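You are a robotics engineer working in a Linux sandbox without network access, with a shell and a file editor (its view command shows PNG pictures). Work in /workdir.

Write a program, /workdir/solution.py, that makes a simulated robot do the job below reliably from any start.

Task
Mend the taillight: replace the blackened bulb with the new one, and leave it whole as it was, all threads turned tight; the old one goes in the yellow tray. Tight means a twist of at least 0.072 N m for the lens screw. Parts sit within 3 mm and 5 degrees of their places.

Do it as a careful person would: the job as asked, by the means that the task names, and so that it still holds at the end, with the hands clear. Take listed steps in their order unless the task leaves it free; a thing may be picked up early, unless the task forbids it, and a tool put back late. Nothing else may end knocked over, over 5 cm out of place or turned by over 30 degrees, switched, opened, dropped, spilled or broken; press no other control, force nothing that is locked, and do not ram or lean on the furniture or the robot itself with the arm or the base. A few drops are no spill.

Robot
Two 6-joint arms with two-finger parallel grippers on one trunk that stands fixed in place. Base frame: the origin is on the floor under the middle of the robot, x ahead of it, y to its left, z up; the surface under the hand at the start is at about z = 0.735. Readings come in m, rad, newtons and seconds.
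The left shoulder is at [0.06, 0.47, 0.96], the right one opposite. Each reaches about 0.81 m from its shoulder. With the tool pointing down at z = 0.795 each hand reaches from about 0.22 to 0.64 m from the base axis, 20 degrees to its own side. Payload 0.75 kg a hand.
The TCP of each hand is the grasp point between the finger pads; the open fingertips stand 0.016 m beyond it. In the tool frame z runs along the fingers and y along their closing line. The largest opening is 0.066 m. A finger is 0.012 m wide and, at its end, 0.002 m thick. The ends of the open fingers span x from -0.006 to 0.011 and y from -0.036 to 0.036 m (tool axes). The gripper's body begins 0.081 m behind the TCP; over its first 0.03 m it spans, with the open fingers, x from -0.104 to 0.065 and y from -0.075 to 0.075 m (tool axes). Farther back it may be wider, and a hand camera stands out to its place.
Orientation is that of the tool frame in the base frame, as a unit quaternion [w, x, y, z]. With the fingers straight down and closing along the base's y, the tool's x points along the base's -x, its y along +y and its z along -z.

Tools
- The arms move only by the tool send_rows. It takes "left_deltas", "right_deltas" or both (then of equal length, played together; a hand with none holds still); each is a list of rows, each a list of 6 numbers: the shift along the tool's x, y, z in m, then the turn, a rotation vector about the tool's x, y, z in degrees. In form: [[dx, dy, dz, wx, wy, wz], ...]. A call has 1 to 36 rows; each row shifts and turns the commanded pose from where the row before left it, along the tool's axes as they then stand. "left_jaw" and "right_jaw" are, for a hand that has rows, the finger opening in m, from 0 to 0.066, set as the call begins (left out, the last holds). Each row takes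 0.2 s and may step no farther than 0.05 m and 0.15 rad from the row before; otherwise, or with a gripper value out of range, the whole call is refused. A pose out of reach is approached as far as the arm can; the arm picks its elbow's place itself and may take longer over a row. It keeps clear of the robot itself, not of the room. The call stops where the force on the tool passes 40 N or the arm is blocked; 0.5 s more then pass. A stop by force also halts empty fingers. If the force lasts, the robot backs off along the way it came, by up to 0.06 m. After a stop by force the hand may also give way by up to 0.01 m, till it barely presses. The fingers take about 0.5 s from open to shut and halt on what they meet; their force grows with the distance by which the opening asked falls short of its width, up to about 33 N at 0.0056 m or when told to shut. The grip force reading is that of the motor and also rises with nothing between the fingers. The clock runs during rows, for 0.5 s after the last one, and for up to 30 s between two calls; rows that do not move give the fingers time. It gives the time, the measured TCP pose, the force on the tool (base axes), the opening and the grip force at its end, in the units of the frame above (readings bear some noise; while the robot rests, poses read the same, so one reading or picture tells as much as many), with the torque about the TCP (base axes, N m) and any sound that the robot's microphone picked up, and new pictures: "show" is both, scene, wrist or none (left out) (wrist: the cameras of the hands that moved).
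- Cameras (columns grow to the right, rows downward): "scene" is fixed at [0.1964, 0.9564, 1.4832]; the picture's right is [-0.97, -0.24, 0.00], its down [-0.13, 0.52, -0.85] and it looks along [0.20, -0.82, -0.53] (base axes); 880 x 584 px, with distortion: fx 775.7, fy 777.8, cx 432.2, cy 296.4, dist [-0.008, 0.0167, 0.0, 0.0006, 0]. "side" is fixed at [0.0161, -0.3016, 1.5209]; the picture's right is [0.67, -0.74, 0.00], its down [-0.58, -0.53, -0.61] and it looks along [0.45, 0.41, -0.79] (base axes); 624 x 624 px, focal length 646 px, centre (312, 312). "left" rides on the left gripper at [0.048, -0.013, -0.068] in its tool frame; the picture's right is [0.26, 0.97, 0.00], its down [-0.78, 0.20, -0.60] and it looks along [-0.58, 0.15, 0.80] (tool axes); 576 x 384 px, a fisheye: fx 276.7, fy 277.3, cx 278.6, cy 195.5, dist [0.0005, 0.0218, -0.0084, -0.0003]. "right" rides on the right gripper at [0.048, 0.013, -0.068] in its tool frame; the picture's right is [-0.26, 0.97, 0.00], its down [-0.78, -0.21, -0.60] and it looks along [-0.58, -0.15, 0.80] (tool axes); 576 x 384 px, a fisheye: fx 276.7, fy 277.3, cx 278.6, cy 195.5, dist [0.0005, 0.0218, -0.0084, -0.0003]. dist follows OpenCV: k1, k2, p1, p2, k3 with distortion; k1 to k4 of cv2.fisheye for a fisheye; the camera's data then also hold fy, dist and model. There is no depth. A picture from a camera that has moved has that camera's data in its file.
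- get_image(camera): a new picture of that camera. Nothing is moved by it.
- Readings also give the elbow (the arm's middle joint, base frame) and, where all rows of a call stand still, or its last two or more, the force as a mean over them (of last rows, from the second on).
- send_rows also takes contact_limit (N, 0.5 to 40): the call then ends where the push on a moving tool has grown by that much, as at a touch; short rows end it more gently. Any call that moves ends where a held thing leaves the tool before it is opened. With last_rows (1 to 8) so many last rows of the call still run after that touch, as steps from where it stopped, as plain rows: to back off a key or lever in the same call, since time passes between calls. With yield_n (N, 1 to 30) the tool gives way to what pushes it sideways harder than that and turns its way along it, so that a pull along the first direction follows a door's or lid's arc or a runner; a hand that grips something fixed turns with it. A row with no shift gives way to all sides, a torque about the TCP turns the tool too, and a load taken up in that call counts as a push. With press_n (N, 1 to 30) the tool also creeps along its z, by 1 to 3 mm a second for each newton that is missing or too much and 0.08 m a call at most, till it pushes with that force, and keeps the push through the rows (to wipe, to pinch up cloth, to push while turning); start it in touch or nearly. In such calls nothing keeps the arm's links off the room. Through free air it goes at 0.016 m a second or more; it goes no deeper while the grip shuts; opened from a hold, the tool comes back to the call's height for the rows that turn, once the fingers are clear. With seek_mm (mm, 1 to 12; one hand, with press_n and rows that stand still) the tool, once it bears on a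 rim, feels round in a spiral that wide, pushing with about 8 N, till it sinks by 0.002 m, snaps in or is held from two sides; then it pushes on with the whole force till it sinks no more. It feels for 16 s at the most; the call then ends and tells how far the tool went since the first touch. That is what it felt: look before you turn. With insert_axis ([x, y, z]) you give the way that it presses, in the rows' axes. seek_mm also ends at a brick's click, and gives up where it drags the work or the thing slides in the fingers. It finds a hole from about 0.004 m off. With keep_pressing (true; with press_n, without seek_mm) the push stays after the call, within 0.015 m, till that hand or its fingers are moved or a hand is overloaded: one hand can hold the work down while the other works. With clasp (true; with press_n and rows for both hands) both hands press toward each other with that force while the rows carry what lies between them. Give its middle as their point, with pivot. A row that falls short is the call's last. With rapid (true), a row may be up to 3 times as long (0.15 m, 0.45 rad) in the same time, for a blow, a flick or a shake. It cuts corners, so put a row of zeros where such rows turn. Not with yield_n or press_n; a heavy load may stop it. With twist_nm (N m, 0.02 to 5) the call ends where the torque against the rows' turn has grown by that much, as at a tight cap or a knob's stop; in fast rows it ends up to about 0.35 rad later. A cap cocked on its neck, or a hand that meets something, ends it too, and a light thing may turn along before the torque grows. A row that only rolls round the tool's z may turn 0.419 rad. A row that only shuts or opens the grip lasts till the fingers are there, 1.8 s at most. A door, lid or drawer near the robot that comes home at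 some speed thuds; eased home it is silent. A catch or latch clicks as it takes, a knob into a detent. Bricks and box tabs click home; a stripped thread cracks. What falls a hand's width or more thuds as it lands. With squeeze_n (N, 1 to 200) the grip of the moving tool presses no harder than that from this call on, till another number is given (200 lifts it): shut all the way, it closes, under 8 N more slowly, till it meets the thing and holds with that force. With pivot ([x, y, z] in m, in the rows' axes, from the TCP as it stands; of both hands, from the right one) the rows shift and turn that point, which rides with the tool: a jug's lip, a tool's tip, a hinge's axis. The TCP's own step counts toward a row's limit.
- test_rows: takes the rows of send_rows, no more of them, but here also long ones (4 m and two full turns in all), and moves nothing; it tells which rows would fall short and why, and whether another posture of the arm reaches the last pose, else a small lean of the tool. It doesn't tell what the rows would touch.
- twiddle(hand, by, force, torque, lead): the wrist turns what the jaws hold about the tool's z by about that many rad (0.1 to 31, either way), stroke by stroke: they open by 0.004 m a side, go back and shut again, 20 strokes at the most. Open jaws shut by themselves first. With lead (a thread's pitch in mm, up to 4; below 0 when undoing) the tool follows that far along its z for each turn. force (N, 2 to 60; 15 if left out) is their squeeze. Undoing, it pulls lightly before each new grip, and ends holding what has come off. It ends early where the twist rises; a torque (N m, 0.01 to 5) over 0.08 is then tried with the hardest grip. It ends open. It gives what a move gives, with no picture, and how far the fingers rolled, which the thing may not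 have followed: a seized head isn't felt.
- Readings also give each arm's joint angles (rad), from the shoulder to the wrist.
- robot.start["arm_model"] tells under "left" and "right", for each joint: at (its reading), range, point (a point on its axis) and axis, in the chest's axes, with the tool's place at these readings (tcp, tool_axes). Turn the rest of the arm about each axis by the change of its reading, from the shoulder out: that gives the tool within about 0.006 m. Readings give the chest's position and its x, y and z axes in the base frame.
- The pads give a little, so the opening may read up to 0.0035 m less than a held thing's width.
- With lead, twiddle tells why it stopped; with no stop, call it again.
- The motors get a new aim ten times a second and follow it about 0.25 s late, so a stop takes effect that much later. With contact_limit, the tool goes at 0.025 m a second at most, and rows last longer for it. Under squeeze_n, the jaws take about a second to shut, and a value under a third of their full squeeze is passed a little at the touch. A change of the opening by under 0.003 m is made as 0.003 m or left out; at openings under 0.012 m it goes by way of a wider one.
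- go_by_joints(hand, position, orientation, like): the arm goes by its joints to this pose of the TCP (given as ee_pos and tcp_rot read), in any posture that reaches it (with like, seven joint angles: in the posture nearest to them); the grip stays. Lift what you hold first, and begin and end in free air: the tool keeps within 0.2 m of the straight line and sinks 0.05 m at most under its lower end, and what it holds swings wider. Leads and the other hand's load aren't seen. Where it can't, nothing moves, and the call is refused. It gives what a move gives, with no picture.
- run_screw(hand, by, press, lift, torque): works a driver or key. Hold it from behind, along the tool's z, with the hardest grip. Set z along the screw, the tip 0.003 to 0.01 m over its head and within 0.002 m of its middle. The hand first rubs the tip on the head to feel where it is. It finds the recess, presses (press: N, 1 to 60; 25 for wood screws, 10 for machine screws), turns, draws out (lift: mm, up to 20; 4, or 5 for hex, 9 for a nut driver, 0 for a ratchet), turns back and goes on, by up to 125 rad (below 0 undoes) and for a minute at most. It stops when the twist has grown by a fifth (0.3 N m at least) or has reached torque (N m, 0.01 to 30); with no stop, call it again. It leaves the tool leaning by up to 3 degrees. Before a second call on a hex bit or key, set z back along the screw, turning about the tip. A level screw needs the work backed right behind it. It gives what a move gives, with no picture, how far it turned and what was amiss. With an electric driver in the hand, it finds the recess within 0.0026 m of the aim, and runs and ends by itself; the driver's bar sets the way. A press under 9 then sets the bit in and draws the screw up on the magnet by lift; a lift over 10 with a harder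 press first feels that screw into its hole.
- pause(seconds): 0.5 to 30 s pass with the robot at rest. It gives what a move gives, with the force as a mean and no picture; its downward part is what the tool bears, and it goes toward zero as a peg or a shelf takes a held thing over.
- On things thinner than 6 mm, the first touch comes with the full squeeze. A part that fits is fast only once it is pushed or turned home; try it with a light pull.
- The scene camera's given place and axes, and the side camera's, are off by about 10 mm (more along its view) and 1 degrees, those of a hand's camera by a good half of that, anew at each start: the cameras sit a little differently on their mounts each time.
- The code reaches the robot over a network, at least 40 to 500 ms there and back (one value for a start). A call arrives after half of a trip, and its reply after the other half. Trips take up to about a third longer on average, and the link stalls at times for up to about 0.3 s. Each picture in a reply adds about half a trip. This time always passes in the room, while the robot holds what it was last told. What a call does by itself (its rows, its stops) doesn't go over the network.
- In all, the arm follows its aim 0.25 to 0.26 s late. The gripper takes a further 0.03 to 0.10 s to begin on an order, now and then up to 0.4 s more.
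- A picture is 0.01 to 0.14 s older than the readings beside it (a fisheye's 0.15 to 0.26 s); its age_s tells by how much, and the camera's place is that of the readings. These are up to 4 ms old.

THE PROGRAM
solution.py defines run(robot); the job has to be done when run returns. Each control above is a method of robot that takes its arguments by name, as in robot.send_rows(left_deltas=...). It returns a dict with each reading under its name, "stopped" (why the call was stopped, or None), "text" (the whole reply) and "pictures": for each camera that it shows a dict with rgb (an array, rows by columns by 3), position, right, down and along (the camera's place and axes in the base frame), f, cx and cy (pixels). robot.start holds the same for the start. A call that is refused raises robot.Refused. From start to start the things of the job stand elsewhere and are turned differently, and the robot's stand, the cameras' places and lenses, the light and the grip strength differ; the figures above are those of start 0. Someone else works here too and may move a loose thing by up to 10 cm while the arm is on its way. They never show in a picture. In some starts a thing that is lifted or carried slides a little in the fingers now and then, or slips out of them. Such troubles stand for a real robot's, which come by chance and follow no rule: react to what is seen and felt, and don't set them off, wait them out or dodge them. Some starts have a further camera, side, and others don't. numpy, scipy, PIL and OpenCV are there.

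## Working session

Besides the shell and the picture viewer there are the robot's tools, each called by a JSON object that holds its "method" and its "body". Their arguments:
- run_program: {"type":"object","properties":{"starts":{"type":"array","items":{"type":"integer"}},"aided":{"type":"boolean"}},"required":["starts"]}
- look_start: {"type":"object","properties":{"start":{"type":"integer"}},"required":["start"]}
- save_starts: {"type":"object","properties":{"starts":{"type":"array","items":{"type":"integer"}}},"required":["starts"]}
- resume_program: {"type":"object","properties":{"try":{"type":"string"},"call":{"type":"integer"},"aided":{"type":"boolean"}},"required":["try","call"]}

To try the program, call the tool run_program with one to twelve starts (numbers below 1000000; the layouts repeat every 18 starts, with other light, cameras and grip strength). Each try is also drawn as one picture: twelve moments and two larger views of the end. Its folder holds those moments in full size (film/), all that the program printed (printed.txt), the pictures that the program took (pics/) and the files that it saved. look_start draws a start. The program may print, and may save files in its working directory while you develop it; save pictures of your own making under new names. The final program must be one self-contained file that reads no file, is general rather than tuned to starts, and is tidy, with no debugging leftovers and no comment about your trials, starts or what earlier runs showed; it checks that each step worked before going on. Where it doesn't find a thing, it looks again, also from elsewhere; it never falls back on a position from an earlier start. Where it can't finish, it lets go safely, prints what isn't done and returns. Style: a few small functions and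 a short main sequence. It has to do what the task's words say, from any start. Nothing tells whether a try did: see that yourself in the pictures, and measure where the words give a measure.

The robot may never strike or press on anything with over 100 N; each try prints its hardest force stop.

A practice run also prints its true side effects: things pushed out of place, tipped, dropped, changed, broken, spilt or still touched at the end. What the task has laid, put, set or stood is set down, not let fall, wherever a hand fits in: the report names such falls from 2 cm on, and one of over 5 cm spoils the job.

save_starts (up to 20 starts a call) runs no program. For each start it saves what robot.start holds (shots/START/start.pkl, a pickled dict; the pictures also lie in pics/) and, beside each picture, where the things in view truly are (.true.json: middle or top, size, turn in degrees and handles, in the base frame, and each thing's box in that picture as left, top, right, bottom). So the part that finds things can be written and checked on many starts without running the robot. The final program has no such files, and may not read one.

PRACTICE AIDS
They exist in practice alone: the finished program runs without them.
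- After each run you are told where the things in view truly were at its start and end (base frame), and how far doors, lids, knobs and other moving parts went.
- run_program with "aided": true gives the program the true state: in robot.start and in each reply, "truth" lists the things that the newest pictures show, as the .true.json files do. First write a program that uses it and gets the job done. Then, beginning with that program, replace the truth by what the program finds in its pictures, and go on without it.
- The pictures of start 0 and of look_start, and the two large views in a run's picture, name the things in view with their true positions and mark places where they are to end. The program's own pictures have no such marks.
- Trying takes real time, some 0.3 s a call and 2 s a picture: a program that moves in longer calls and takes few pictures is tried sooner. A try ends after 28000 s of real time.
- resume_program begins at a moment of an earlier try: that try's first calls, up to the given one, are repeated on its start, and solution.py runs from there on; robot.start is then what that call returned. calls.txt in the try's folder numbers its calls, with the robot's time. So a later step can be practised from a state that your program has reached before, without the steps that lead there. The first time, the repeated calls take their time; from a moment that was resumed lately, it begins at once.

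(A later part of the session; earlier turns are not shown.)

{"method": "run_program", "body": {"starts": [122,130,132,133,125,118], "aided": true}}

```text
start 122: the program crashed; ended at 1170 s after 590 calls; force stops 0; side effects: none; picture: runs/066_start122/film.png
truly, at the start (base frame, m): taillight body middle [0.322, 0.07, 0.767], turned -133.0 degrees; red tail lens middle [0.327, 0.066, 0.773], turned -133.0 degrees; new bulb middle [0.445, -0.13, 0.754], turned 13.0 degrees; lens screw middle [0.359, 0.099, 0.787], turned -133.0 degrees; lens screw middle [0.295, 0.032, 0.787], turned -133.0 degrees; yellow tray top [0.442, 0.22, 0.749], turned -89.0 degrees; orange cross screwdriver middle [0.298, -0.122, 0.76], turned -89.0 degrees; taillight parts board middle [0.385, 0.019, 0.746], turned -89.0 degrees; yellow tray middle [0.442, 0.22, 0.76], turned -89.0 degrees; taillight leaflet middle [0.699, -0.006, 0.868], turned -74.0 degrees
truly, at the end (base frame, m): taillight body middle [0.324, 0.076, 0.767], turned -75.0 degrees; red tail lens middle [0.33, 0.078, 0.773], turned -75.0 degrees; new bulb middle [0.445, -0.13, 0.755], turned 14.0 degrees; lens screw middle [0.318, 0.122, 0.787], turned -56.0 degrees; lens screw middle [0.343, 0.033, 0.787], turned -90.0 degrees; yellow tray top [0.442, 0.22, 0.749], turned -89.0 degrees; orange cross screwdriver middle [0.298, -0.129, 0.76], turned -91.0 degrees; yellow tray middle [0.442, 0.22, 0.76], turned -89.0 degrees; yellow patch lead middle [0.514, -0.465, 0.737]
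pt(5,-1,172) m0.0,0.1 c0.53,1.12 [(116, 791, -155), (27, 787, 0)] 90
 d(0.0,0.8,-0.1) 5 7 7 2 3 9 9  d(-1.0,0.3,-1.2) 
 w 682 0.86 (340,70,-76) hz3.4 pt(5,-2,173) m0.1,0.0 c0.56,1.14 [(117, 790, -72), (27, 787, 0)] 90
 d(0.1,-0.7,0.3) 2 6 7 6 7 6 6  d(-0.4,0.5,-1.7) 
 w 719 0.82 (340,70,-76) hz2.8 pt(3,-3,172) m0.0,0.9 c0.59,1.12 [(117, 789, 20), (28, 787, 0)] 89
 d(0.9,-1.1,1.4)  d(-0.2,-1.7,1.1)  d(-0.9,0.0,-0.7) 4 1 9 4 6 9 5 5 5 3 7 8 5 10 4 6 6 5 4  d(-1.5,1.1,-1.9) 
 w 779 0.80 (340,70,-75) hz1.1 pt(3,-2,173) m0.0,0.1 c0.59,1.10 [(116, 789, 110), (27, 787, 0)] 89
 d(0.2,-0.2,0.1) 1 6 8 5 5 6 1 0 3 6 5 3 8 4 7 3 3 1 3  d(-0.1,-0.1,-1.3) 
 w 830 0.83 (339,70,-75) hz1.2 pt(1,-2,173) m0.2,0.2 c0.65,1.10 [(117, 788, -161), (28, 787, 1)] 89
 d(-0.8,1.2,-1.7)  d(0.7,-0.9,0.1)  d(-1.3,1.8,-1.7)  d(-1.3,0.4,-2.0)  d(-1.0,-0.1,-1.1) 4 5 4 6 2 5 4 7 4 2 6 4 7 7 3 4 2 6 4  d(-0.3,-0.1,-2.3) 
 w 897 0.82 (339,71,-75) hz0.9 pt(0,-0,177) m0.2,0.0 c0.64,1.07 [(117, 788, -72), (28, 787, 0)] 88
 d(0.1,-1.8,0.6)  d(0.2,-1.9,0.3)  d(-1.6,-0.5,-1.8)  d(-0.9,-0.2,-1.3) 6 6 6 5 6 7 3 6 8 4 5 8 7 9 7 9 7 2 1  d(-1.6,2.3,-2.1) 
 w 957 0.86 (338,73,-74) hz-0.0 pt(-0,1,177) m0.2,0.2 c0.64,1.09 [(119, 787, 35), (30, 787, 1)] 88
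 d(-0.8,-0.6,-0.4) 6 5 7 14 15  d(-1.2,0.5,-1.5) 
 w 988 0.84 (338,73,-74) hz0.9 pt(2,-1,174) m0.1,0.1 c0.61,1.09 [(120, 787, 19), (32, 787, 1)] 88
 w 1013 0.86 (336,74,-74) hz-0.8 pt(-2,-1,178) m0.2,0.3 c0.58,0.82 [(120, 787, 19), (32, 787, 1)] 88
 w 1033 0.68 (336,75,-74) hz-2.8 pt(-2,1,178) m0.3,0.2 c0.58,0.87 [(120, 787, 19), (32, 787, 1)] 88
shift [-0.9665 -0.3456 -0.154 ]
 w 1046 0.62 (335,75,-74) hz-1.2 pt(-1,1,177) m0.6,0.7 c0.62,0.94 [(120, 787, 19), (32, 787, 1)] 88
 d(-1.0,-0.4,0.2)  d(0.6,-1.6,1.7)  d(-0.9,-0.7,-0.2)  d(-0.1,-1.2,-0.3)  d(0.3,-0.5,-0.7) 3 4 4 3 9 29 30  d(-0.2,0.0,-1.4) 
 w 1099 0.85 (337,76,-75) hz-0.9 pt(-2,0,178) m0.3,0.4 c0.58,0.93 [(122, 787, 19), (33, 787, -15)] 88
take right 0.0266
set [-0.5947  0.5672  1.8672] 0.0266
driver at [ 0.3049 -0.0696] -93.5746
Traceback (most recent call last):
  File "solution.py", line 1728, in run
    _run2(robot); raise RuntimeError('experiment only, not the job')
                  ^^^^^^^^^^^^^^^^^^^^^^^^^^^^^^^^^^^^^^^^^^^^^^^^^^
RuntimeError: experiment only, not the job

start 130: the program crashed; ended at 614 s after 349 calls; force stops 0; side effects: none; picture: runs/066_start130/film.png
truly, at the start (base frame, m): taillight body middle [0.385, -0.029, 0.767], turned -68.0 degrees; red tail lens middle [0.391, -0.026, 0.773], turned -68.0 degrees; new bulb middle [0.359, -0.168, 0.754], turned -135.0 degrees; lens screw middle [0.373, 0.016, 0.787], turned -68.0 degrees; lens screw middle [0.409, -0.069, 0.787], turned -68.0 degrees; yellow tray top [0.414, 0.129, 0.749], turned -90.0 degrees; orange cross screwdriver middle [0.263, -0.21, 0.76], turned -90.0 degrees; taillight parts board middle [0.354, -0.07, 0.746], turned -90.0 degrees; yellow tray middle [0.414, 0.129, 0.76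], turned -90.0 degrees
truly, at the end (base frame, m): taillight body middle [0.287, 0.069, 0.767], turned -88.0 degrees; red tail lens middle [0.294, 0.069, 0.773], turned -88.0 degrees; new bulb middle [0.359, -0.168, 0.755], turned -135.0 degrees; lens screw middle [0.292, 0.115, 0.789], turned 156.0 degrees; lens screw middle [0.295, 0.023, 0.787], turned -88.0 degrees; yellow tray top [0.416, 0.13, 0.749], turned -91.0 degrees; orange cross screwdriver middle [0.348, 0.171, 0.78], turned 143.0 degrees; yellow tray middle [0.416, 0.13, 0.76], turned -91.0 degrees; yellow patch lead middle [0.514, -0.515, 0.737]; taillight parts board middle [0.354, -0.07, 0.746], turned -90.0 degrees; orange work shirt middle [0.589, 0.495, 0.781], its own corners (two of the hem, then the upper outer ends) [[0.549, 0.535, 0.737], [0.483, 0.461, 0.737], [0.605, 0.435, 0.736], [0.513, 0.602, 0.736]], the middle of its top edge [0.59, 0.497, 0.737], 12% lying open
== get_ready 0.0
spot [0.293 0.071] -90.0
== carry 116.0
take left 0.0554
set [ 0.2517  0.3499 -1.398 ] 0.0554
== undo_screw 167.0
take right 0.055
.................== drive_screws 340.5
driver at [ 0.2631 -0.1475] -90.1369
take right 0.0254
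take left 0.0316
 w 420 0.71 (296,70,-89) hz6.1 pt(5,0,166) m0.1,0.1 c0.50,0.92 [(113, 792, -28), (21, 787, 0)] 93
 w 437 0.71 (295,69,-89) hz4.0 pt(4,-3,168) m0.1,0.1 c0.48,1.05 [(113, 792, -28), (21, 787, 0)] 93
shift [ 1.833   0.5663 -0.8993]
 w 446 0.69 (295,70,-89) hz4.0 pt(4,-4,168) m0.4,0.2 c0.51,1.04 [(113, 792, -28), (21, 787, 0)] 93
 d(0.3,0.2,-0.7) 5 8 5 4 2 5 3  d(-2.0,0.5,-2.0) 
 w 479 0.74 (295,70,-89) hz4.0 pt(5,-3,167) m0.3,0.1 c0.50,1.06 [(113, 791, 37), (21, 787, 0)] 93
 d(-0.5,-0.6,1.5) 5 7 4 4 2 4 2  d(-3.3,-0.2,-2.0) 
 w 512 0.72 (295,71,-88) hz3.6 pt(6,-4,166) m0.3,0.2 c0.49,1.07 [(113, 790, 109), (21, 787, 1)] 94
 d(-1.3,1.1,0.8)  d(-0.8,0.3,-1.2) 5 2 4 5 6 4 4  d(-2.4,0.1,-2.2) 
 w 547 0.78 (293,72,-87) hz3.1 pt(5,-5,166) m0.2,0.0 c0.53,1.05 [(116, 790, 167), (24, 787, 0)] 94
 d(0.7,-1.4,1.6)  d(-0.8,-0.5,2.0) 5 7 5 7 5 3 7  d(-1.1,-0.4,-1.6) 
drive_screws: the left arm stopped: stopped in row 9 (left hand): the held thing left the tool; the commanded pose is now the measured one
== drive_screws 580.2
driver at [0.406  0.1928] -177.7994
drive_screws: the right arm cannot reach [0.361 0.191 0.836]
== drive_screws 597.1
driver at [0.4074 0.1942] -176.0805
drive_screws: the right arm cannot reach [0.362 0.191 0.836]
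Stopped: drive_screws failed 3 times. Not done: tighten the screws
Traceback (most recent call last):
  File "solution.py", line 1728, in run
    _run2(robot); raise RuntimeError('experiment only, not the job')
                  ^^^^^^^^^^^^^^^^^^^^^^^^^^^^^^^^^^^^^^^^^^^^^^^^^^
RuntimeError: experiment only, not the job

start 132: the program crashed; ended at 1089 s after 613 calls; force stops 0; side effects: none; picture: runs/066_start132/film.png
truly, at the start (base frame, m): taillight body middle [0.351, -0.014, 0.767], turned -103.0 degrees; red tail lens middle [0.358, -0.016, 0.773], turned -103.0 degrees; new bulb middle [0.322, -0.201, 0.754], turned -106.0 degrees; lens screw middle [0.368, 0.029, 0.787], turned -103.0 degrees; lens screw middle [0.347, -0.06, 0.787], turned -103.0 degrees; yellow tray top [0.379, 0.144, 0.749], turned -85.0 degrees; yellow tray middle [0.379, 0.144, 0.76], turned -85.0 degrees; taillight parts board middle [0.337, -0.06, 0.746], turned -85.0 degrees; orange cross screwdriver middle [0.26, -0.208, 0.76], turned -85.0 degrees; taillight leaflet middle [0.669, -0.072, 0.868], turned -107.0 degrees; orange work shirt middle [0.539, 0.445, 0.781], its own corners (two of the hem, then the upper outer ends) [[0.499, 0.485, 0.737], [0.433, 0.41, 0.737], [0.555, 0.385, 0.736], [0.463, 0.551, 0.736]], the middle of its top edge [0.54, 0.447, 0.737], 12% lying open
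truly, at the end (base frame, m): taillight body middle [0.309, -0.003, 0.767], turned 91.0 degrees; red tail lens middle [0.303, -0.003, 0.773], turned 91.0 degrees; new bulb middle [0.322, -0.201, 0.755], turned -106.0 degrees; lens screw middle [0.303, -0.049, 0.787], turned 44.0 degrees; lens screw middle [0.302, 0.043, 0.787], turned 85.0 degrees; yellow tray top [0.379, 0.144, 0.749], turned -85.0 degrees; orange cross screwdriver middle [0.26, -0.207, 0.76], turned -84.0 degrees; yellow tray middle [0.379, 0.144, 0.76], turned -85.0 degrees; yellow patch lead middle [0.464, -0.565, 0.737]; orange work shirt middle [0.539, 0.445, 0.781], its own corners (two of the hem, then the upper outer ends) [[0.499, 0.485, 0.737], [0.433, 0.41, 0.737], [0.555, 0.385, 0.736], [0.463, 0.551, 0.736]], the middle of its top edge [0.54, 0.447, 0.737], 12% lying open; taillight parts board middle [0.337, -0.06, 0.746], turned -85.0 degrees; yellow plug middle [0.559, -0.529, 0.741], turned -90.0 degrees
(-1.4,0.8,-0.2) 
 w 516 0.84 (311,-10,-92) hz3.3 pt(4,1,165) m0.6,0.9 c0.45,0.82 [(41, 790, 111), (-51, 787, 0)] 91
 d(0.0,0.5,0.3) 3 7 5 5 5 7 5  d(-0.5,0.8,0.4) 
 w 552 0.95 (311,-10,-92) hz2.1 pt(5,-0,166) m0.1,0.1 c0.47,0.79 [(41, 790, -171), (-51, 787, 0)] 91
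 d(-0.1,-0.1,0.8) 9 3 7 7 6 10 6 6 9 7 8 6 8 5 5 9 4 6 9  d(-2.0,1.4,-1.7) 
 w 594 0.98 (311,-9,-92) hz1.7 pt(7,-1,165) m0.1,0.3 c0.47,0.83 [(42, 789, -111), (-50, 787, 0)] 92
 d(0.3,0.4,0.3) 6 6 8 6 13 6 6 6 7 7 4 6 10 4 5 7 10 9 8  d(-1.3,2.1,-1.5) 
 w 634 0.97 (310,-9,-92) hz0.7 pt(10,-1,165) m0.3,0.4 c0.50,0.80 [(43, 789, -22), (-49, 787, 1)] 93
 d(-0.2,-0.8,0.5) 7 5 7 9 9 8 12 9 11 7 5 7 5 4 8 7 14 9 9  d(-2.1,2.0,-0.2) 
 w 677 0.85 (311,-8,-92) hz0.2 pt(13,-1,165) m0.2,0.1 c0.49,0.79 [(43, 788, 45), (-49, 787, 1)] 94
 d(0.8,-0.5,1.3) 9 8 8 8 11 10 13 8 8 3 8 5 5 9 11 10 10 12 6  d(-1.8,0.6,-0.8) 
 w 719 0.91 (311,-9,-92) hz-0.2 pt(14,-4,164) m0.4,0.6 c0.50,0.81 [(43, 787, 108), (-49, 787, 1)] 95
 d(0.8,-2.1,1.4)  d(0.5,-1.6,1.3)  d(1.5,-1.4,1.0)  d(0.7,-1.2,0.8)  d(0.5,-1.5,1.3) 9 5 8 6 9 13 10 10 8 10 10 11 3 16 18  d(-5.3,-1.6,-1.8) 
 w 773 0.95 (310,-8,-91) hz0.0 pt(20,-3,162) m0.3,0.3 c0.48,0.73 [(44, 787, -47), (-48, 787, 0)] 97
take right 0.0254
set [1.7591 1.5069 3.5218] 0.0254
driver at [ 0.263  -0.1475] -91.8558
== carry 838.0
take left 0.0552
set [-0.0338  0.2113 -0.814 ] 0.0552
== drive_screws 890.0
driver at [ 0.263  -0.1475] -91.8558
take right 0.026
take left 0.0319
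 w 969 0.92 (310,-10,89) hz-1.2 pt(6,4,165) m0.1,0.1 c0.49,0.70 [(42, 787, 0), (-50, 787, -47)] 90
 w 987 0.86 (310,-10,89) hz-1.0 pt(2,4,165) m0.4,0.5 c0.48,0.82 [(42, 787, 0), (-50, 787, -47)] 90
shift [-0.0661  1.7259  0.0304]
 w 996 0.87 (310,-10,88) hz-1.4 pt(3,3,165) m0.2,0.2 c0.48,0.84 [(42, 787, 0), (-50, 787, -47)] 90
 d(-0.1,-0.9,0.2) 17 19  d(0.9,2.0,-0.8) 
 w 1018 0.83 (310,-9,89) hz-0.1 pt(5,3,164) m0.4,0.1 c0.51,0.82 [(43, 787, -6), (-49, 787, -47)] 90
take right 0.026
set [1.0302 1.2884 1.186 ] 0.026
driver at [ 0.2557 -0.152 ] -88.418
Traceback (most recent call last):
  File "solution.py", line 1728, in run
    _run2(robot); raise RuntimeError('experiment only, not the job')
                  ^^^^^^^^^^^^^^^^^^^^^^^^^^^^^^^^^^^^^^^^^^^^^^^^^^
RuntimeError: experiment only, not the job

start 133: the program crashed; ended at 1068 s after 620 calls; force stops 0; side effects: none; picture: runs/066_start133/film.png
truly, at the start (base frame, m): taillight body middle [0.414, -0.076, 0.767], turned -125.0 degrees; red tail lens middle [0.419, -0.08, 0.773], turned -125.0 degrees; new bulb middle [0.434, -0.193, 0.754], turned -108.0 degrees; lens screw middle [0.446, -0.042, 0.787], turned -125.0 degrees; lens screw middle [0.393, -0.118, 0.787], turned -125.0 degrees; yellow tray top [0.427, 0.134, 0.749], turned -86.0 degrees; yellow tray middle [0.427, 0.134, 0.76], turned -86.0 degrees; taillight parts board middle [0.379, -0.069, 0.746], turned -86.0 degrees; orange cross screwdriver middle [0.298, -0.214, 0.76], turned -86.0 degrees; taillight leaflet middle [0.738, 0.076, 0.868], turned -79.0 degrees
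truly, at the end (base frame, m): taillight body middle [0.311, 0.091, 0.767], turned -94.0 degrees; red tail lens middle [0.317, 0.09, 0.773], turned -94.0 degrees; new bulb middle [0.434, -0.193, 0.755], turned -108.0 degrees; lens screw middle [0.32, 0.136, 0.788], turned -24.0 degrees; lens screw middle [0.315, 0.044, 0.787], turned -108.0 degrees; yellow tray top [0.427, 0.134, 0.749], turned -86.0 degrees; orange cross screwdriver middle [0.299, -0.21, 0.76], turned -87.0 degrees; yellow tray middle [0.427, 0.134, 0.76], turned -86.0 degrees; yellow patch lead middle [0.514, -0.515, 0.737]; taillight parts board middle [0.379, -0.069, 0.746], turned -86.0 degrees; orange work shirt middle [0.589, 0.495, 0.781], its own corners (two of the hem, then the upper outer ends) [[0.549, 0.535, 0.737], [0.483, 0.46, 0.737], [0.605, 0.435, 0.736], [0.513, 0.601, 0.736]], the middle of its top edge [0.59, 0.497, 0.737], 12% lying open
.1 c0.55,0.96 [(122, 790, 166), (30, 787, 1)] 93
 d(1.7,-2.3,1.9)  d(0.7,-2.1,1.9)  d(0.5,-0.8,0.4) 4 9 8 2 -1 -2 0  d(-3.6,-1.7,-3.0) 
 w 626 0.71 (311,75,-89) hz1.2 pt(9,-1,158) m0.6,0.7 c0.58,0.95 [(124, 789, -111), (32, 787, 0)] 92
 d(1.1,-0.3,0.8)  d(-0.1,-1.0,0.4) 5 9 6 7 6 7 5 7 5 4 4 7 6 2 4 1 1 6 2  d(-1.6,-1.0,-2.9) 
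 w 670 0.86 (311,76,-88) hz2.4 pt(11,-2,154) m0.5,0.5 c0.61,0.94 [(125, 789, -18), (33, 787, 1)] 92
 d(0.3,-2.3,0.3)  d(0.3,-1.1,0.2)  d(1.3,-1.2,-0.0)  d(1.2,-1.0,0.5)  d(1.0,-0.8,0.5) 1 3 3 2 5 4 6 3 8 1 10 8 8 8 7 11 9 6 7  d(-3.4,-0.4,-2.1) 
 w 723 0.52 (310,80,-88) hz0.1 pt(11,-5,155) m0.5,0.4 c0.62,0.88 [(128, 788, 70), (37, 787, 0)] 92
 d(1.2,-1.4,0.2)  d(0.4,-1.4,0.5)  d(1.2,-2.1,0.5)  d(-0.5,-0.2,-1.8) 5 5 8 4 11 12 8 7 8 11 10 11 13 16 15  d(-9.6,0.8,-7.4) 
 w 769 0.85 (312,87,-93) hz2.0 pt(26,-4,150) m0.0,0.3 c0.36,0.98 [(136, 788, 70), (44, 787, 0)] 97
 w 791 0.73 (312,89,-92) hz-0.9 pt(-26,2,131) m0.2,3.5 c0.56,0.18 [(136, 788, 70), (44, 787, 0)] 98
 w 798 0.76 (312,88,-92) hz-0.3 pt(-17,6,159) m0.2,8.1 c0.40,0.16 [(136, 788, 70), (44, 787, 0)] 98
 w 805 0.80 (311,89,-92) hz-1.2 pt(-1,-8,146) m0.3,5.3 c0.43,0.16 [(136, 788, 70), (44, 787, 0)] 98
take right 0.0255
set [1.5426 1.6035 4.0741] 0.0252
drive_screws: a screw and the screwdriver's point cannot be made out
== drive_screws 863.0
driver at [ 0.2987 -0.1449] -97.0124
take right 0.0261
take left 0.0321
 w 941 0.63 (312,88,-92) hz-0.7 pt(9,4,165) m0.8,0.7 c0.54,0.84 [(136, 788, 70), (44, 787, 0)] 91
 w 958 0.69 (312,88,-92) hz-0.5 pt(9,7,165) m0.7,0.8 c0.54,0.98 [(136, 788, 70), (44, 787, 0)] 91
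shift [-1.331  -0.2301 -0.3376]
 w 967 0.88 (313,88,-93) hz0.3 pt(9,6,164) m0.3,0.2 c0.53,0.96 [(136, 788, 70), (44, 787, 0)] 91
 d(-0.2,-1.1,-0.2)  d(0.6,-1.7,0.7)  d(-1.0,-0.9,0.0)  d(-0.2,-0.8,0.4) 4 23 26  d(1.0,1.9,-1.4) 
 w 1005 0.88 (312,88,-93) hz1.3 pt(12,7,162) m0.1,0.3 c0.53,0.94 [(136, 788, 70), (44, 787, -14)] 92
take right 0.0255
set [1.0271 0.9353 0.9781] 0.0255
driver at [ 0.2902 -0.1535] -88.418
Traceback (most recent call last):
  File "solution.py", line 1728, in run
    _run2(robot); raise RuntimeError('experiment only, not the job')
                  ^^^^^^^^^^^^^^^^^^^^^^^^^^^^^^^^^^^^^^^^^^^^^^^^^^
RuntimeError: experiment only, not the job

start 125: the program crashed; ended at 1103 s after 615 calls; force stops 0; side effects: none; picture: runs/066_start125/film.png
truly, at the start (base frame, m): taillight body middle [0.482, -0.084, 0.767], turned -84.0 degrees; red tail lens middle [0.489, -0.083, 0.773], turned -84.0 degrees; new bulb middle [0.467, -0.23, 0.754], turned 58.0 degrees; lens screw middle [0.484, -0.037, 0.787], turned -84.0 degrees; lens screw middle [0.494, -0.129, 0.787], turned -84.0 degrees; yellow tray top [0.49, 0.074, 0.749], turned -90.0 degrees; orange cross screwdriver middle [0.338, -0.265, 0.76], turned -90.0 degrees; taillight parts board middle [0.429, -0.125, 0.746], turned -90.0 degrees; yellow tray middle [0.49, 0.074, 0.76], turned -90.0 degrees
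truly, at the end (base frame, m): taillight body middle [0.349, 0.067, 0.767], turned -86.0 degrees; red tail lens middle [0.355, 0.068, 0.773], turned -86.0 degrees; new bulb middle [0.467, -0.23, 0.755], turned 59.0 degrees; lens screw middle [0.352, 0.113, 0.787], turned -153.0 degrees; lens screw middle [0.358, 0.022, 0.787], turned -98.0 degrees; yellow tray top [0.49, 0.075, 0.749], turned -90.0 degrees; orange cross screwdriver middle [0.339, -0.266, 0.76], turned -92.0 degrees; taillight parts board middle [0.429, -0.125, 0.746], turned -90.0 degrees
0.51,1.03 [(108, 790, -177), (16, 787, 0)] 93
 d(0.1,0.5,-0.2) 4 6 6 6 5 6 1 2 3 2 2 -1 7 3 5 7 8 8 -1  d(-4.2,2.0,-2.4) 
 w 615 0.66 (360,62,-88) hz1.1 pt(15,4,164) m0.7,0.7 c0.54,1.02 [(110, 789, -112), (18, 787, 0)] 96
 d(0.1,-0.4,0.4) 7 9 8 6 6 5 6 4 7 4 2 4 2 -1 3 1 2 4 9  d(-4.5,-0.7,-4.4) 
 w 657 0.68 (359,62,-88) hz0.8 pt(18,0,162) m0.1,0.1 c0.61,1.03 [(111, 789, -24), (19, 787, 0)] 96
 d(0.0,0.8,0.4) 7 8 8 12 7 6 12 6 5 5 7 5 3 6 4 5 8 8 11  d(-3.3,-0.3,-2.0) 
 w 697 0.67 (360,63,-88) hz0.0 pt(21,-0,163) m0.0,0.2 c0.61,1.03 [(111, 788, 44), (19, 787, 0)] 98
take right 0.0254
set [1.0253 1.1497 1.7109] 0.0254
drive_screws: a lens screw does not go in
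== drive_screws 765.0
driver at [ 0.348  -0.2068] -100.4501
take right 0.0263
take left 0.0319
 w 844 0.60 (359,63,-88) hz-0.4 pt(5,8,165) m0.3,0.5 c0.60,0.95 [(111, 788, 44), (20, 787, 0)] 90
 w 862 0.72 (360,63,-88) hz-0.6 pt(5,10,166) m0.2,0.1 c0.58,1.07 [(111, 788, 44), (20, 787, 0)] 90
shift [-1.142  -0.4607 -0.1226]
 w 871 0.69 (360,62,-88) hz0.9 pt(6,10,165) m0.4,0.3 c0.64,1.01 [(111, 788, 44), (20, 787, 0)] 90
 d(-0.1,-0.1,0.5) 4 4 6 3 4 0 2 1 -0 -1 -0 0 -1 2 -2 1 2 0 -1  d(-3.3,2.7,-2.0) 
 w 912 0.56 (359,64,-87) hz-0.9 pt(7,9,166) m0.3,0.3 c0.60,1.04 [(112, 787, 129), (21, 787, 0)] 91
 d(0.6,-0.7,0.0) 1 7 3 5 3 0 1 4 1 1 3 -0 1 -3 7 17 22  d(-1.2,-1.1,-2.8) 
 w 952 0.76 (358,64,-87) hz0.8 pt(9,7,163) m0.0,0.0 c0.62,1.06 [(113, 787, -67), (21, 787, 1)] 91
 w 977 0.76 (358,65,-86) hz-1.5 pt(6,5,164) m0.0,0.3 c0.58,0.82 [(113, 787, -67), (21, 787, 1)] 92
 w 995 0.80 (359,64,-86) hz-0.0 pt(9,7,163) m0.3,0.3 c0.58,0.96 [(113, 787, -67), (21, 787, 1)] 91
shift [-0.9485 -1.4294  0.4025]
 w 1006 0.79 (359,64,-86) hz-0.5 pt(10,6,163) m0.1,0.1 c0.57,0.91 [(113, 787, -67), (21, 787, 1)] 91
 d(0.9,-2.2,2.0)  d(0.8,-0.2,-0.7) 22 25  d(1.0,0.7,-0.1) 
 w 1035 0.80 (358,65,-86) hz-1.2 pt(11,7,165) m0.3,0.3 c0.57,0.92 [(113, 787, -67), (22, 787, -12)] 92
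take right 0.0251
set [ 0.4792 -0.5177  0.3375] 0.0252
driver at [ 0.3452 -0.2094] -97.0124
Traceback (most recent call last):
  File "solution.py", line 1728, in run
    _run2(robot); raise RuntimeError('experiment only, not the job')
                  ^^^^^^^^^^^^^^^^^^^^^^^^^^^^^^^^^^^^^^^^^^^^^^^^^^
RuntimeError: experiment only, not the job

start 118: the program crashed; ended at 657 s after 349 calls; force stops 0; side effects: none; picture: runs/066_start118/film.png
truly, at the start (base frame, m): taillight body middle [0.396, -0.02, 0.767], turned -95.0 degrees; red tail lens middle [0.402, -0.02, 0.773], turned -95.0 degrees; new bulb middle [0.314, -0.125, 0.754], turned -45.0 degrees; lens screw middle [0.407, 0.025, 0.787], turned -95.0 degrees; lens screw middle [0.398, -0.066, 0.787], turned -95.0 degrees; yellow tray top [0.378, 0.202, 0.749], turned -88.0 degrees; orange cross screwdriver middle [0.238, -0.142, 0.76], turned -88.0 degrees; yellow tray middle [0.378, 0.202, 0.76], turned -88.0 degrees; taillight parts board middle [0.324, 0.001, 0.746], turned -88.0 degrees; taillight leaflet middle [0.699, 0.084, 0.868], turned -87.0 degrees
truly, at the end (base frame, m): taillight body middle [0.286, 0.06, 0.767], turned -92.0 degrees; red tail lens middle [0.293, 0.059, 0.773], turned -92.0 degrees; new bulb middle [0.314, -0.125, 0.754], turned -45.0 degrees; lens screw middle [0.294, 0.105, 0.792], turned -45.0 degrees; lens screw middle [0.291, 0.013, 0.787], turned -92.0 degrees; yellow tray top [0.378, 0.202, 0.749], turned -88.0 degrees; yellow tray middle [0.378, 0.202, 0.76], turned -88.0 degrees; orange cross screwdriver middle [0.238, -0.142, 0.76], turned -88.0 degrees; yellow patch lead middle [0.464, -0.465, 0.737]; red patch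 lead middle [0.464, -0.595, 0.737]; orange work shirt middle [0.539, 0.545, 0.781], its own corners (two of the hem, then the upper outer ends) [[0.499, 0.585, 0.737], [0.433, 0.51, 0.737], [0.555, 0.485, 0.736], [0.463, 0.651, 0.736]], the middle of its top edge [0.54, 0.547, 0.737], 12% lying open; yellow plug middle [0.559, -0.429, 0.741], turned -90.0 degrees; yellow plug middle [0.559, -0.501, 0.741], turned -90.0 degrees
== get_ready 0.0
spot [0.293 0.062] -90.0
== carry 138.7
take left 0.0553
set [ 0.4889 -0.2232  0.5924] 0.0553
== undo_screw 197.1
take right 0.0553
.................== drive_screws 406.2
driver at [ 0.2348 -0.0816] -86.6991
drive_screws: the right hand does not get to [ 0.237 -0.127  0.766]
== drive_screws 476.3
driver at [ 0.2377 -0.08  ] -88.418
drive_screws: the right hand does not get to [ 0.239 -0.125  0.766]
== drive_screws 564.3
driver at [ 0.2378 -0.0801] -86.6991
drive_screws: the right hand does not get to [ 0.24  -0.125  0.766]
Stopped: drive_screws failed 3 times. Not done: tighten the screws
Traceback (most recent call last):
  File "solution.py", line 1728, in run
    _run2(robot); raise RuntimeError('experiment only, not the job')
                  ^^^^^^^^^^^^^^^^^^^^^^^^^^^^^^^^^^^^^^^^^^^^^^^^^^
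RuntimeError: experiment only, not the job
```

```bash
cd /workdir; ls runs | tail -40
```

```text
058_start9
059_start118
059_start121
059_start123
060_start118
060_start123
061_start118
061_start123
062_start122
062_start124
062_start125
062_start126
062_start127
062_start128
062_start129
062_start130
062_start131
062_start132
062_start133
062_start134
063_start122
063_start125
063_start129
063_start130
064_start122
064_start125
064_start127
064_start129
064_start130
064_start134
065_start122
065_start125
065_start127
065_start130
066_start118
066_start122
066_start125
066_start130
066_start132
066_start133
```

```bash
cd /workdir/dev; diff steps_v9.py steps.py | grep '^<' | head -150
```

```text
<     spots = places([0.33, 0.03], TOP, (board, 0.07, 0.045), (binary_closing(board | table, iterations=7), 0.135, 0.02))
< def take(arm, width, squeeze):
<     if abs(gap - width) > 0.004:
<         while arm.shut and arm.gap() > 0.015 and arm.meant()[2, 3] > max(TABLE, arm.pose()[2, 3] - 0.008):
< # ---------------------------------------------------------------- the screws
< TIGHT = 0.072                                   # N m
< def strokes(arm, head, start, end, limits, rate=0.41, inward=0.0013):
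<     """Turn a screw with the fingertips, one stroke for each torque limit (or None). Yields whether the stroke met its
<     limit, and ends early where the head gets out of the fingers."""
<     target = upright(arm, np.r_[head[:2], TOP + TIP], start) @ frame(-inward * X)
<     arm.roll_to(start, jaw=0.018)
<     roll = np.outer(np.linspace(0, end - start, int(abs(end - start) / rate) + 2), np.eye(6)[5])
<         for limit in limits:
<                     arm.send([*(eased + roll[1:])], **({"twist_nm": limit} if limit else {}))
<             log_stroke(arm, limit, rate, eased)
<                 return
<             yield "torque" in str(arm.reading["stopped"])
< 
< 
< def strokes_for(height, wrists):
<     """How many whole strokes move a screw by this height."""
<     return int(height / LEAD * 2 * np.pi / (wrists[1] - wrists[0]))
<         count = strokes_for(max(FREE + 0.0005 - max(risen, 0), LEAD / 2), wrists) + 1
<         made = len(list(strokes(left, head, *wrists[::-1], [None] * count)))
<         spent = 1 if made == count else spent + 0.5 * (risen > 0.6 * FREE)     # at the top it may turn no farther
< def tighten_screw(bench):
<     """Run the left screw in, then work it on with short strokes until it withstands the twist that counts as tight."""
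<     (left, right), (head, wrists), stops = bench.arms, hold_lens(bench), []
<     for _ in range(14):
<         head, risen = find_head(left, head, wrists)
<         if risen > (0.002 if stops else 0.001):
<             any(strokes(left, head, *wrists, [None] * (strokes_for(min(risen, FREE), wrists) - 1) + [TIGHT] * 9))
<         else:
<             stops += strokes(left, head, WOUND, WOUND + 1, [None, None, TIGHT] * 3, 0.1, 0.003)
<         release(left)
<         tight = len(stops) >= 18 and sum(stops[9:]) >= 2
<         if tight or len(stops) >= 36:
<             if not tight:
<                 print("A lens screw is home, but the fingers slip on it before its twist can be read.")
<             lift_clear(left)
<             return release(right)
<     raise Trouble("a lens screw does not get tight")
<     """Tighten both screws, each in its turn at the left end."""
<     tighten_screw(bench)
<     carry(bench, facing(bench.spot, bench.light @ HALF))
<     tighten_screw(bench)
<     bench = SimpleNamespace(arms=[Arm(robot, "left"), Arm(robot, "right")], home=None)
```

```bash
cd /workdir; ls runs/066_start122 runs/062_start130; ls runs/066_start122/pics | tail -4; ls runs/062_start130/pics | tail -4; tail -5 runs/062_start130/calls.txt | cut -c1-300; for s in 122 124 125 126 127 128 129 130 131 132 133 134; do tail -1 runs/062_start$s/calls.txt | cut -c1-40; done; grep -n "" runs/066_start118/calls.txt | sed -n 268,285p | cut -c1-260
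```

```text
runs/062_start130:
calls.txt
film
film.png
log.pkl
pics
printed.txt
solution.py

runs/066_start122:
calls.txt
film
film.png
log.pkl
pics
printed.txt
solution.py
624_right.json
624_right.png
649_right.json
649_right.png
962_left.json
962_left.png
964_left.json
964_left.png
1003 1857.3 s send_rows
1004 1859.0 s send_rows
1005 1861.1 s go_by_joints
1006 1862.1 s send_rows
1007 1864.8 s go_by_joints
1089 2344.3 s go_by_joints
863 1604.1 s go_by_joints
919 1705.2 s go_by_joints
971 1779.0 s go_by_joints
936 1870.5 s go_by_joints
1025 1828.1 s go_by_joints
1018 1814.1 s go_by_joints
1007 1864.8 s go_by_joints
918 1791.5 s go_by_joints
962 1772.0 s go_by_joints
959 1691.5 s go_by_joints
909 1622.8 s go_by_joints
268:268 510.0 s send_rows
269:269 513.1 s go_by_joints
270:270 514.3 s send_rows
271:271 517.2 s go_by_joints
272:272 518.5 s send_rows
273:273 520.4 s go_by_joints
274:274 521.6 s send_rows
275:275 523.7 s go_by_joints
276:276 525.0 s send_rows
277:277 527.0 s go_by_joints
278:278 528.3 s send_rows
279:279 530.5 s go_by_joints
280:280 531.8 s send_rows
281:281 534.6 s go_by_joints
282:282 535.9 s send_rows
283:283 539.0 s go_by_joints
284:284 540.3 s send_rows
285:285 543.1 s go_by_joints
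```

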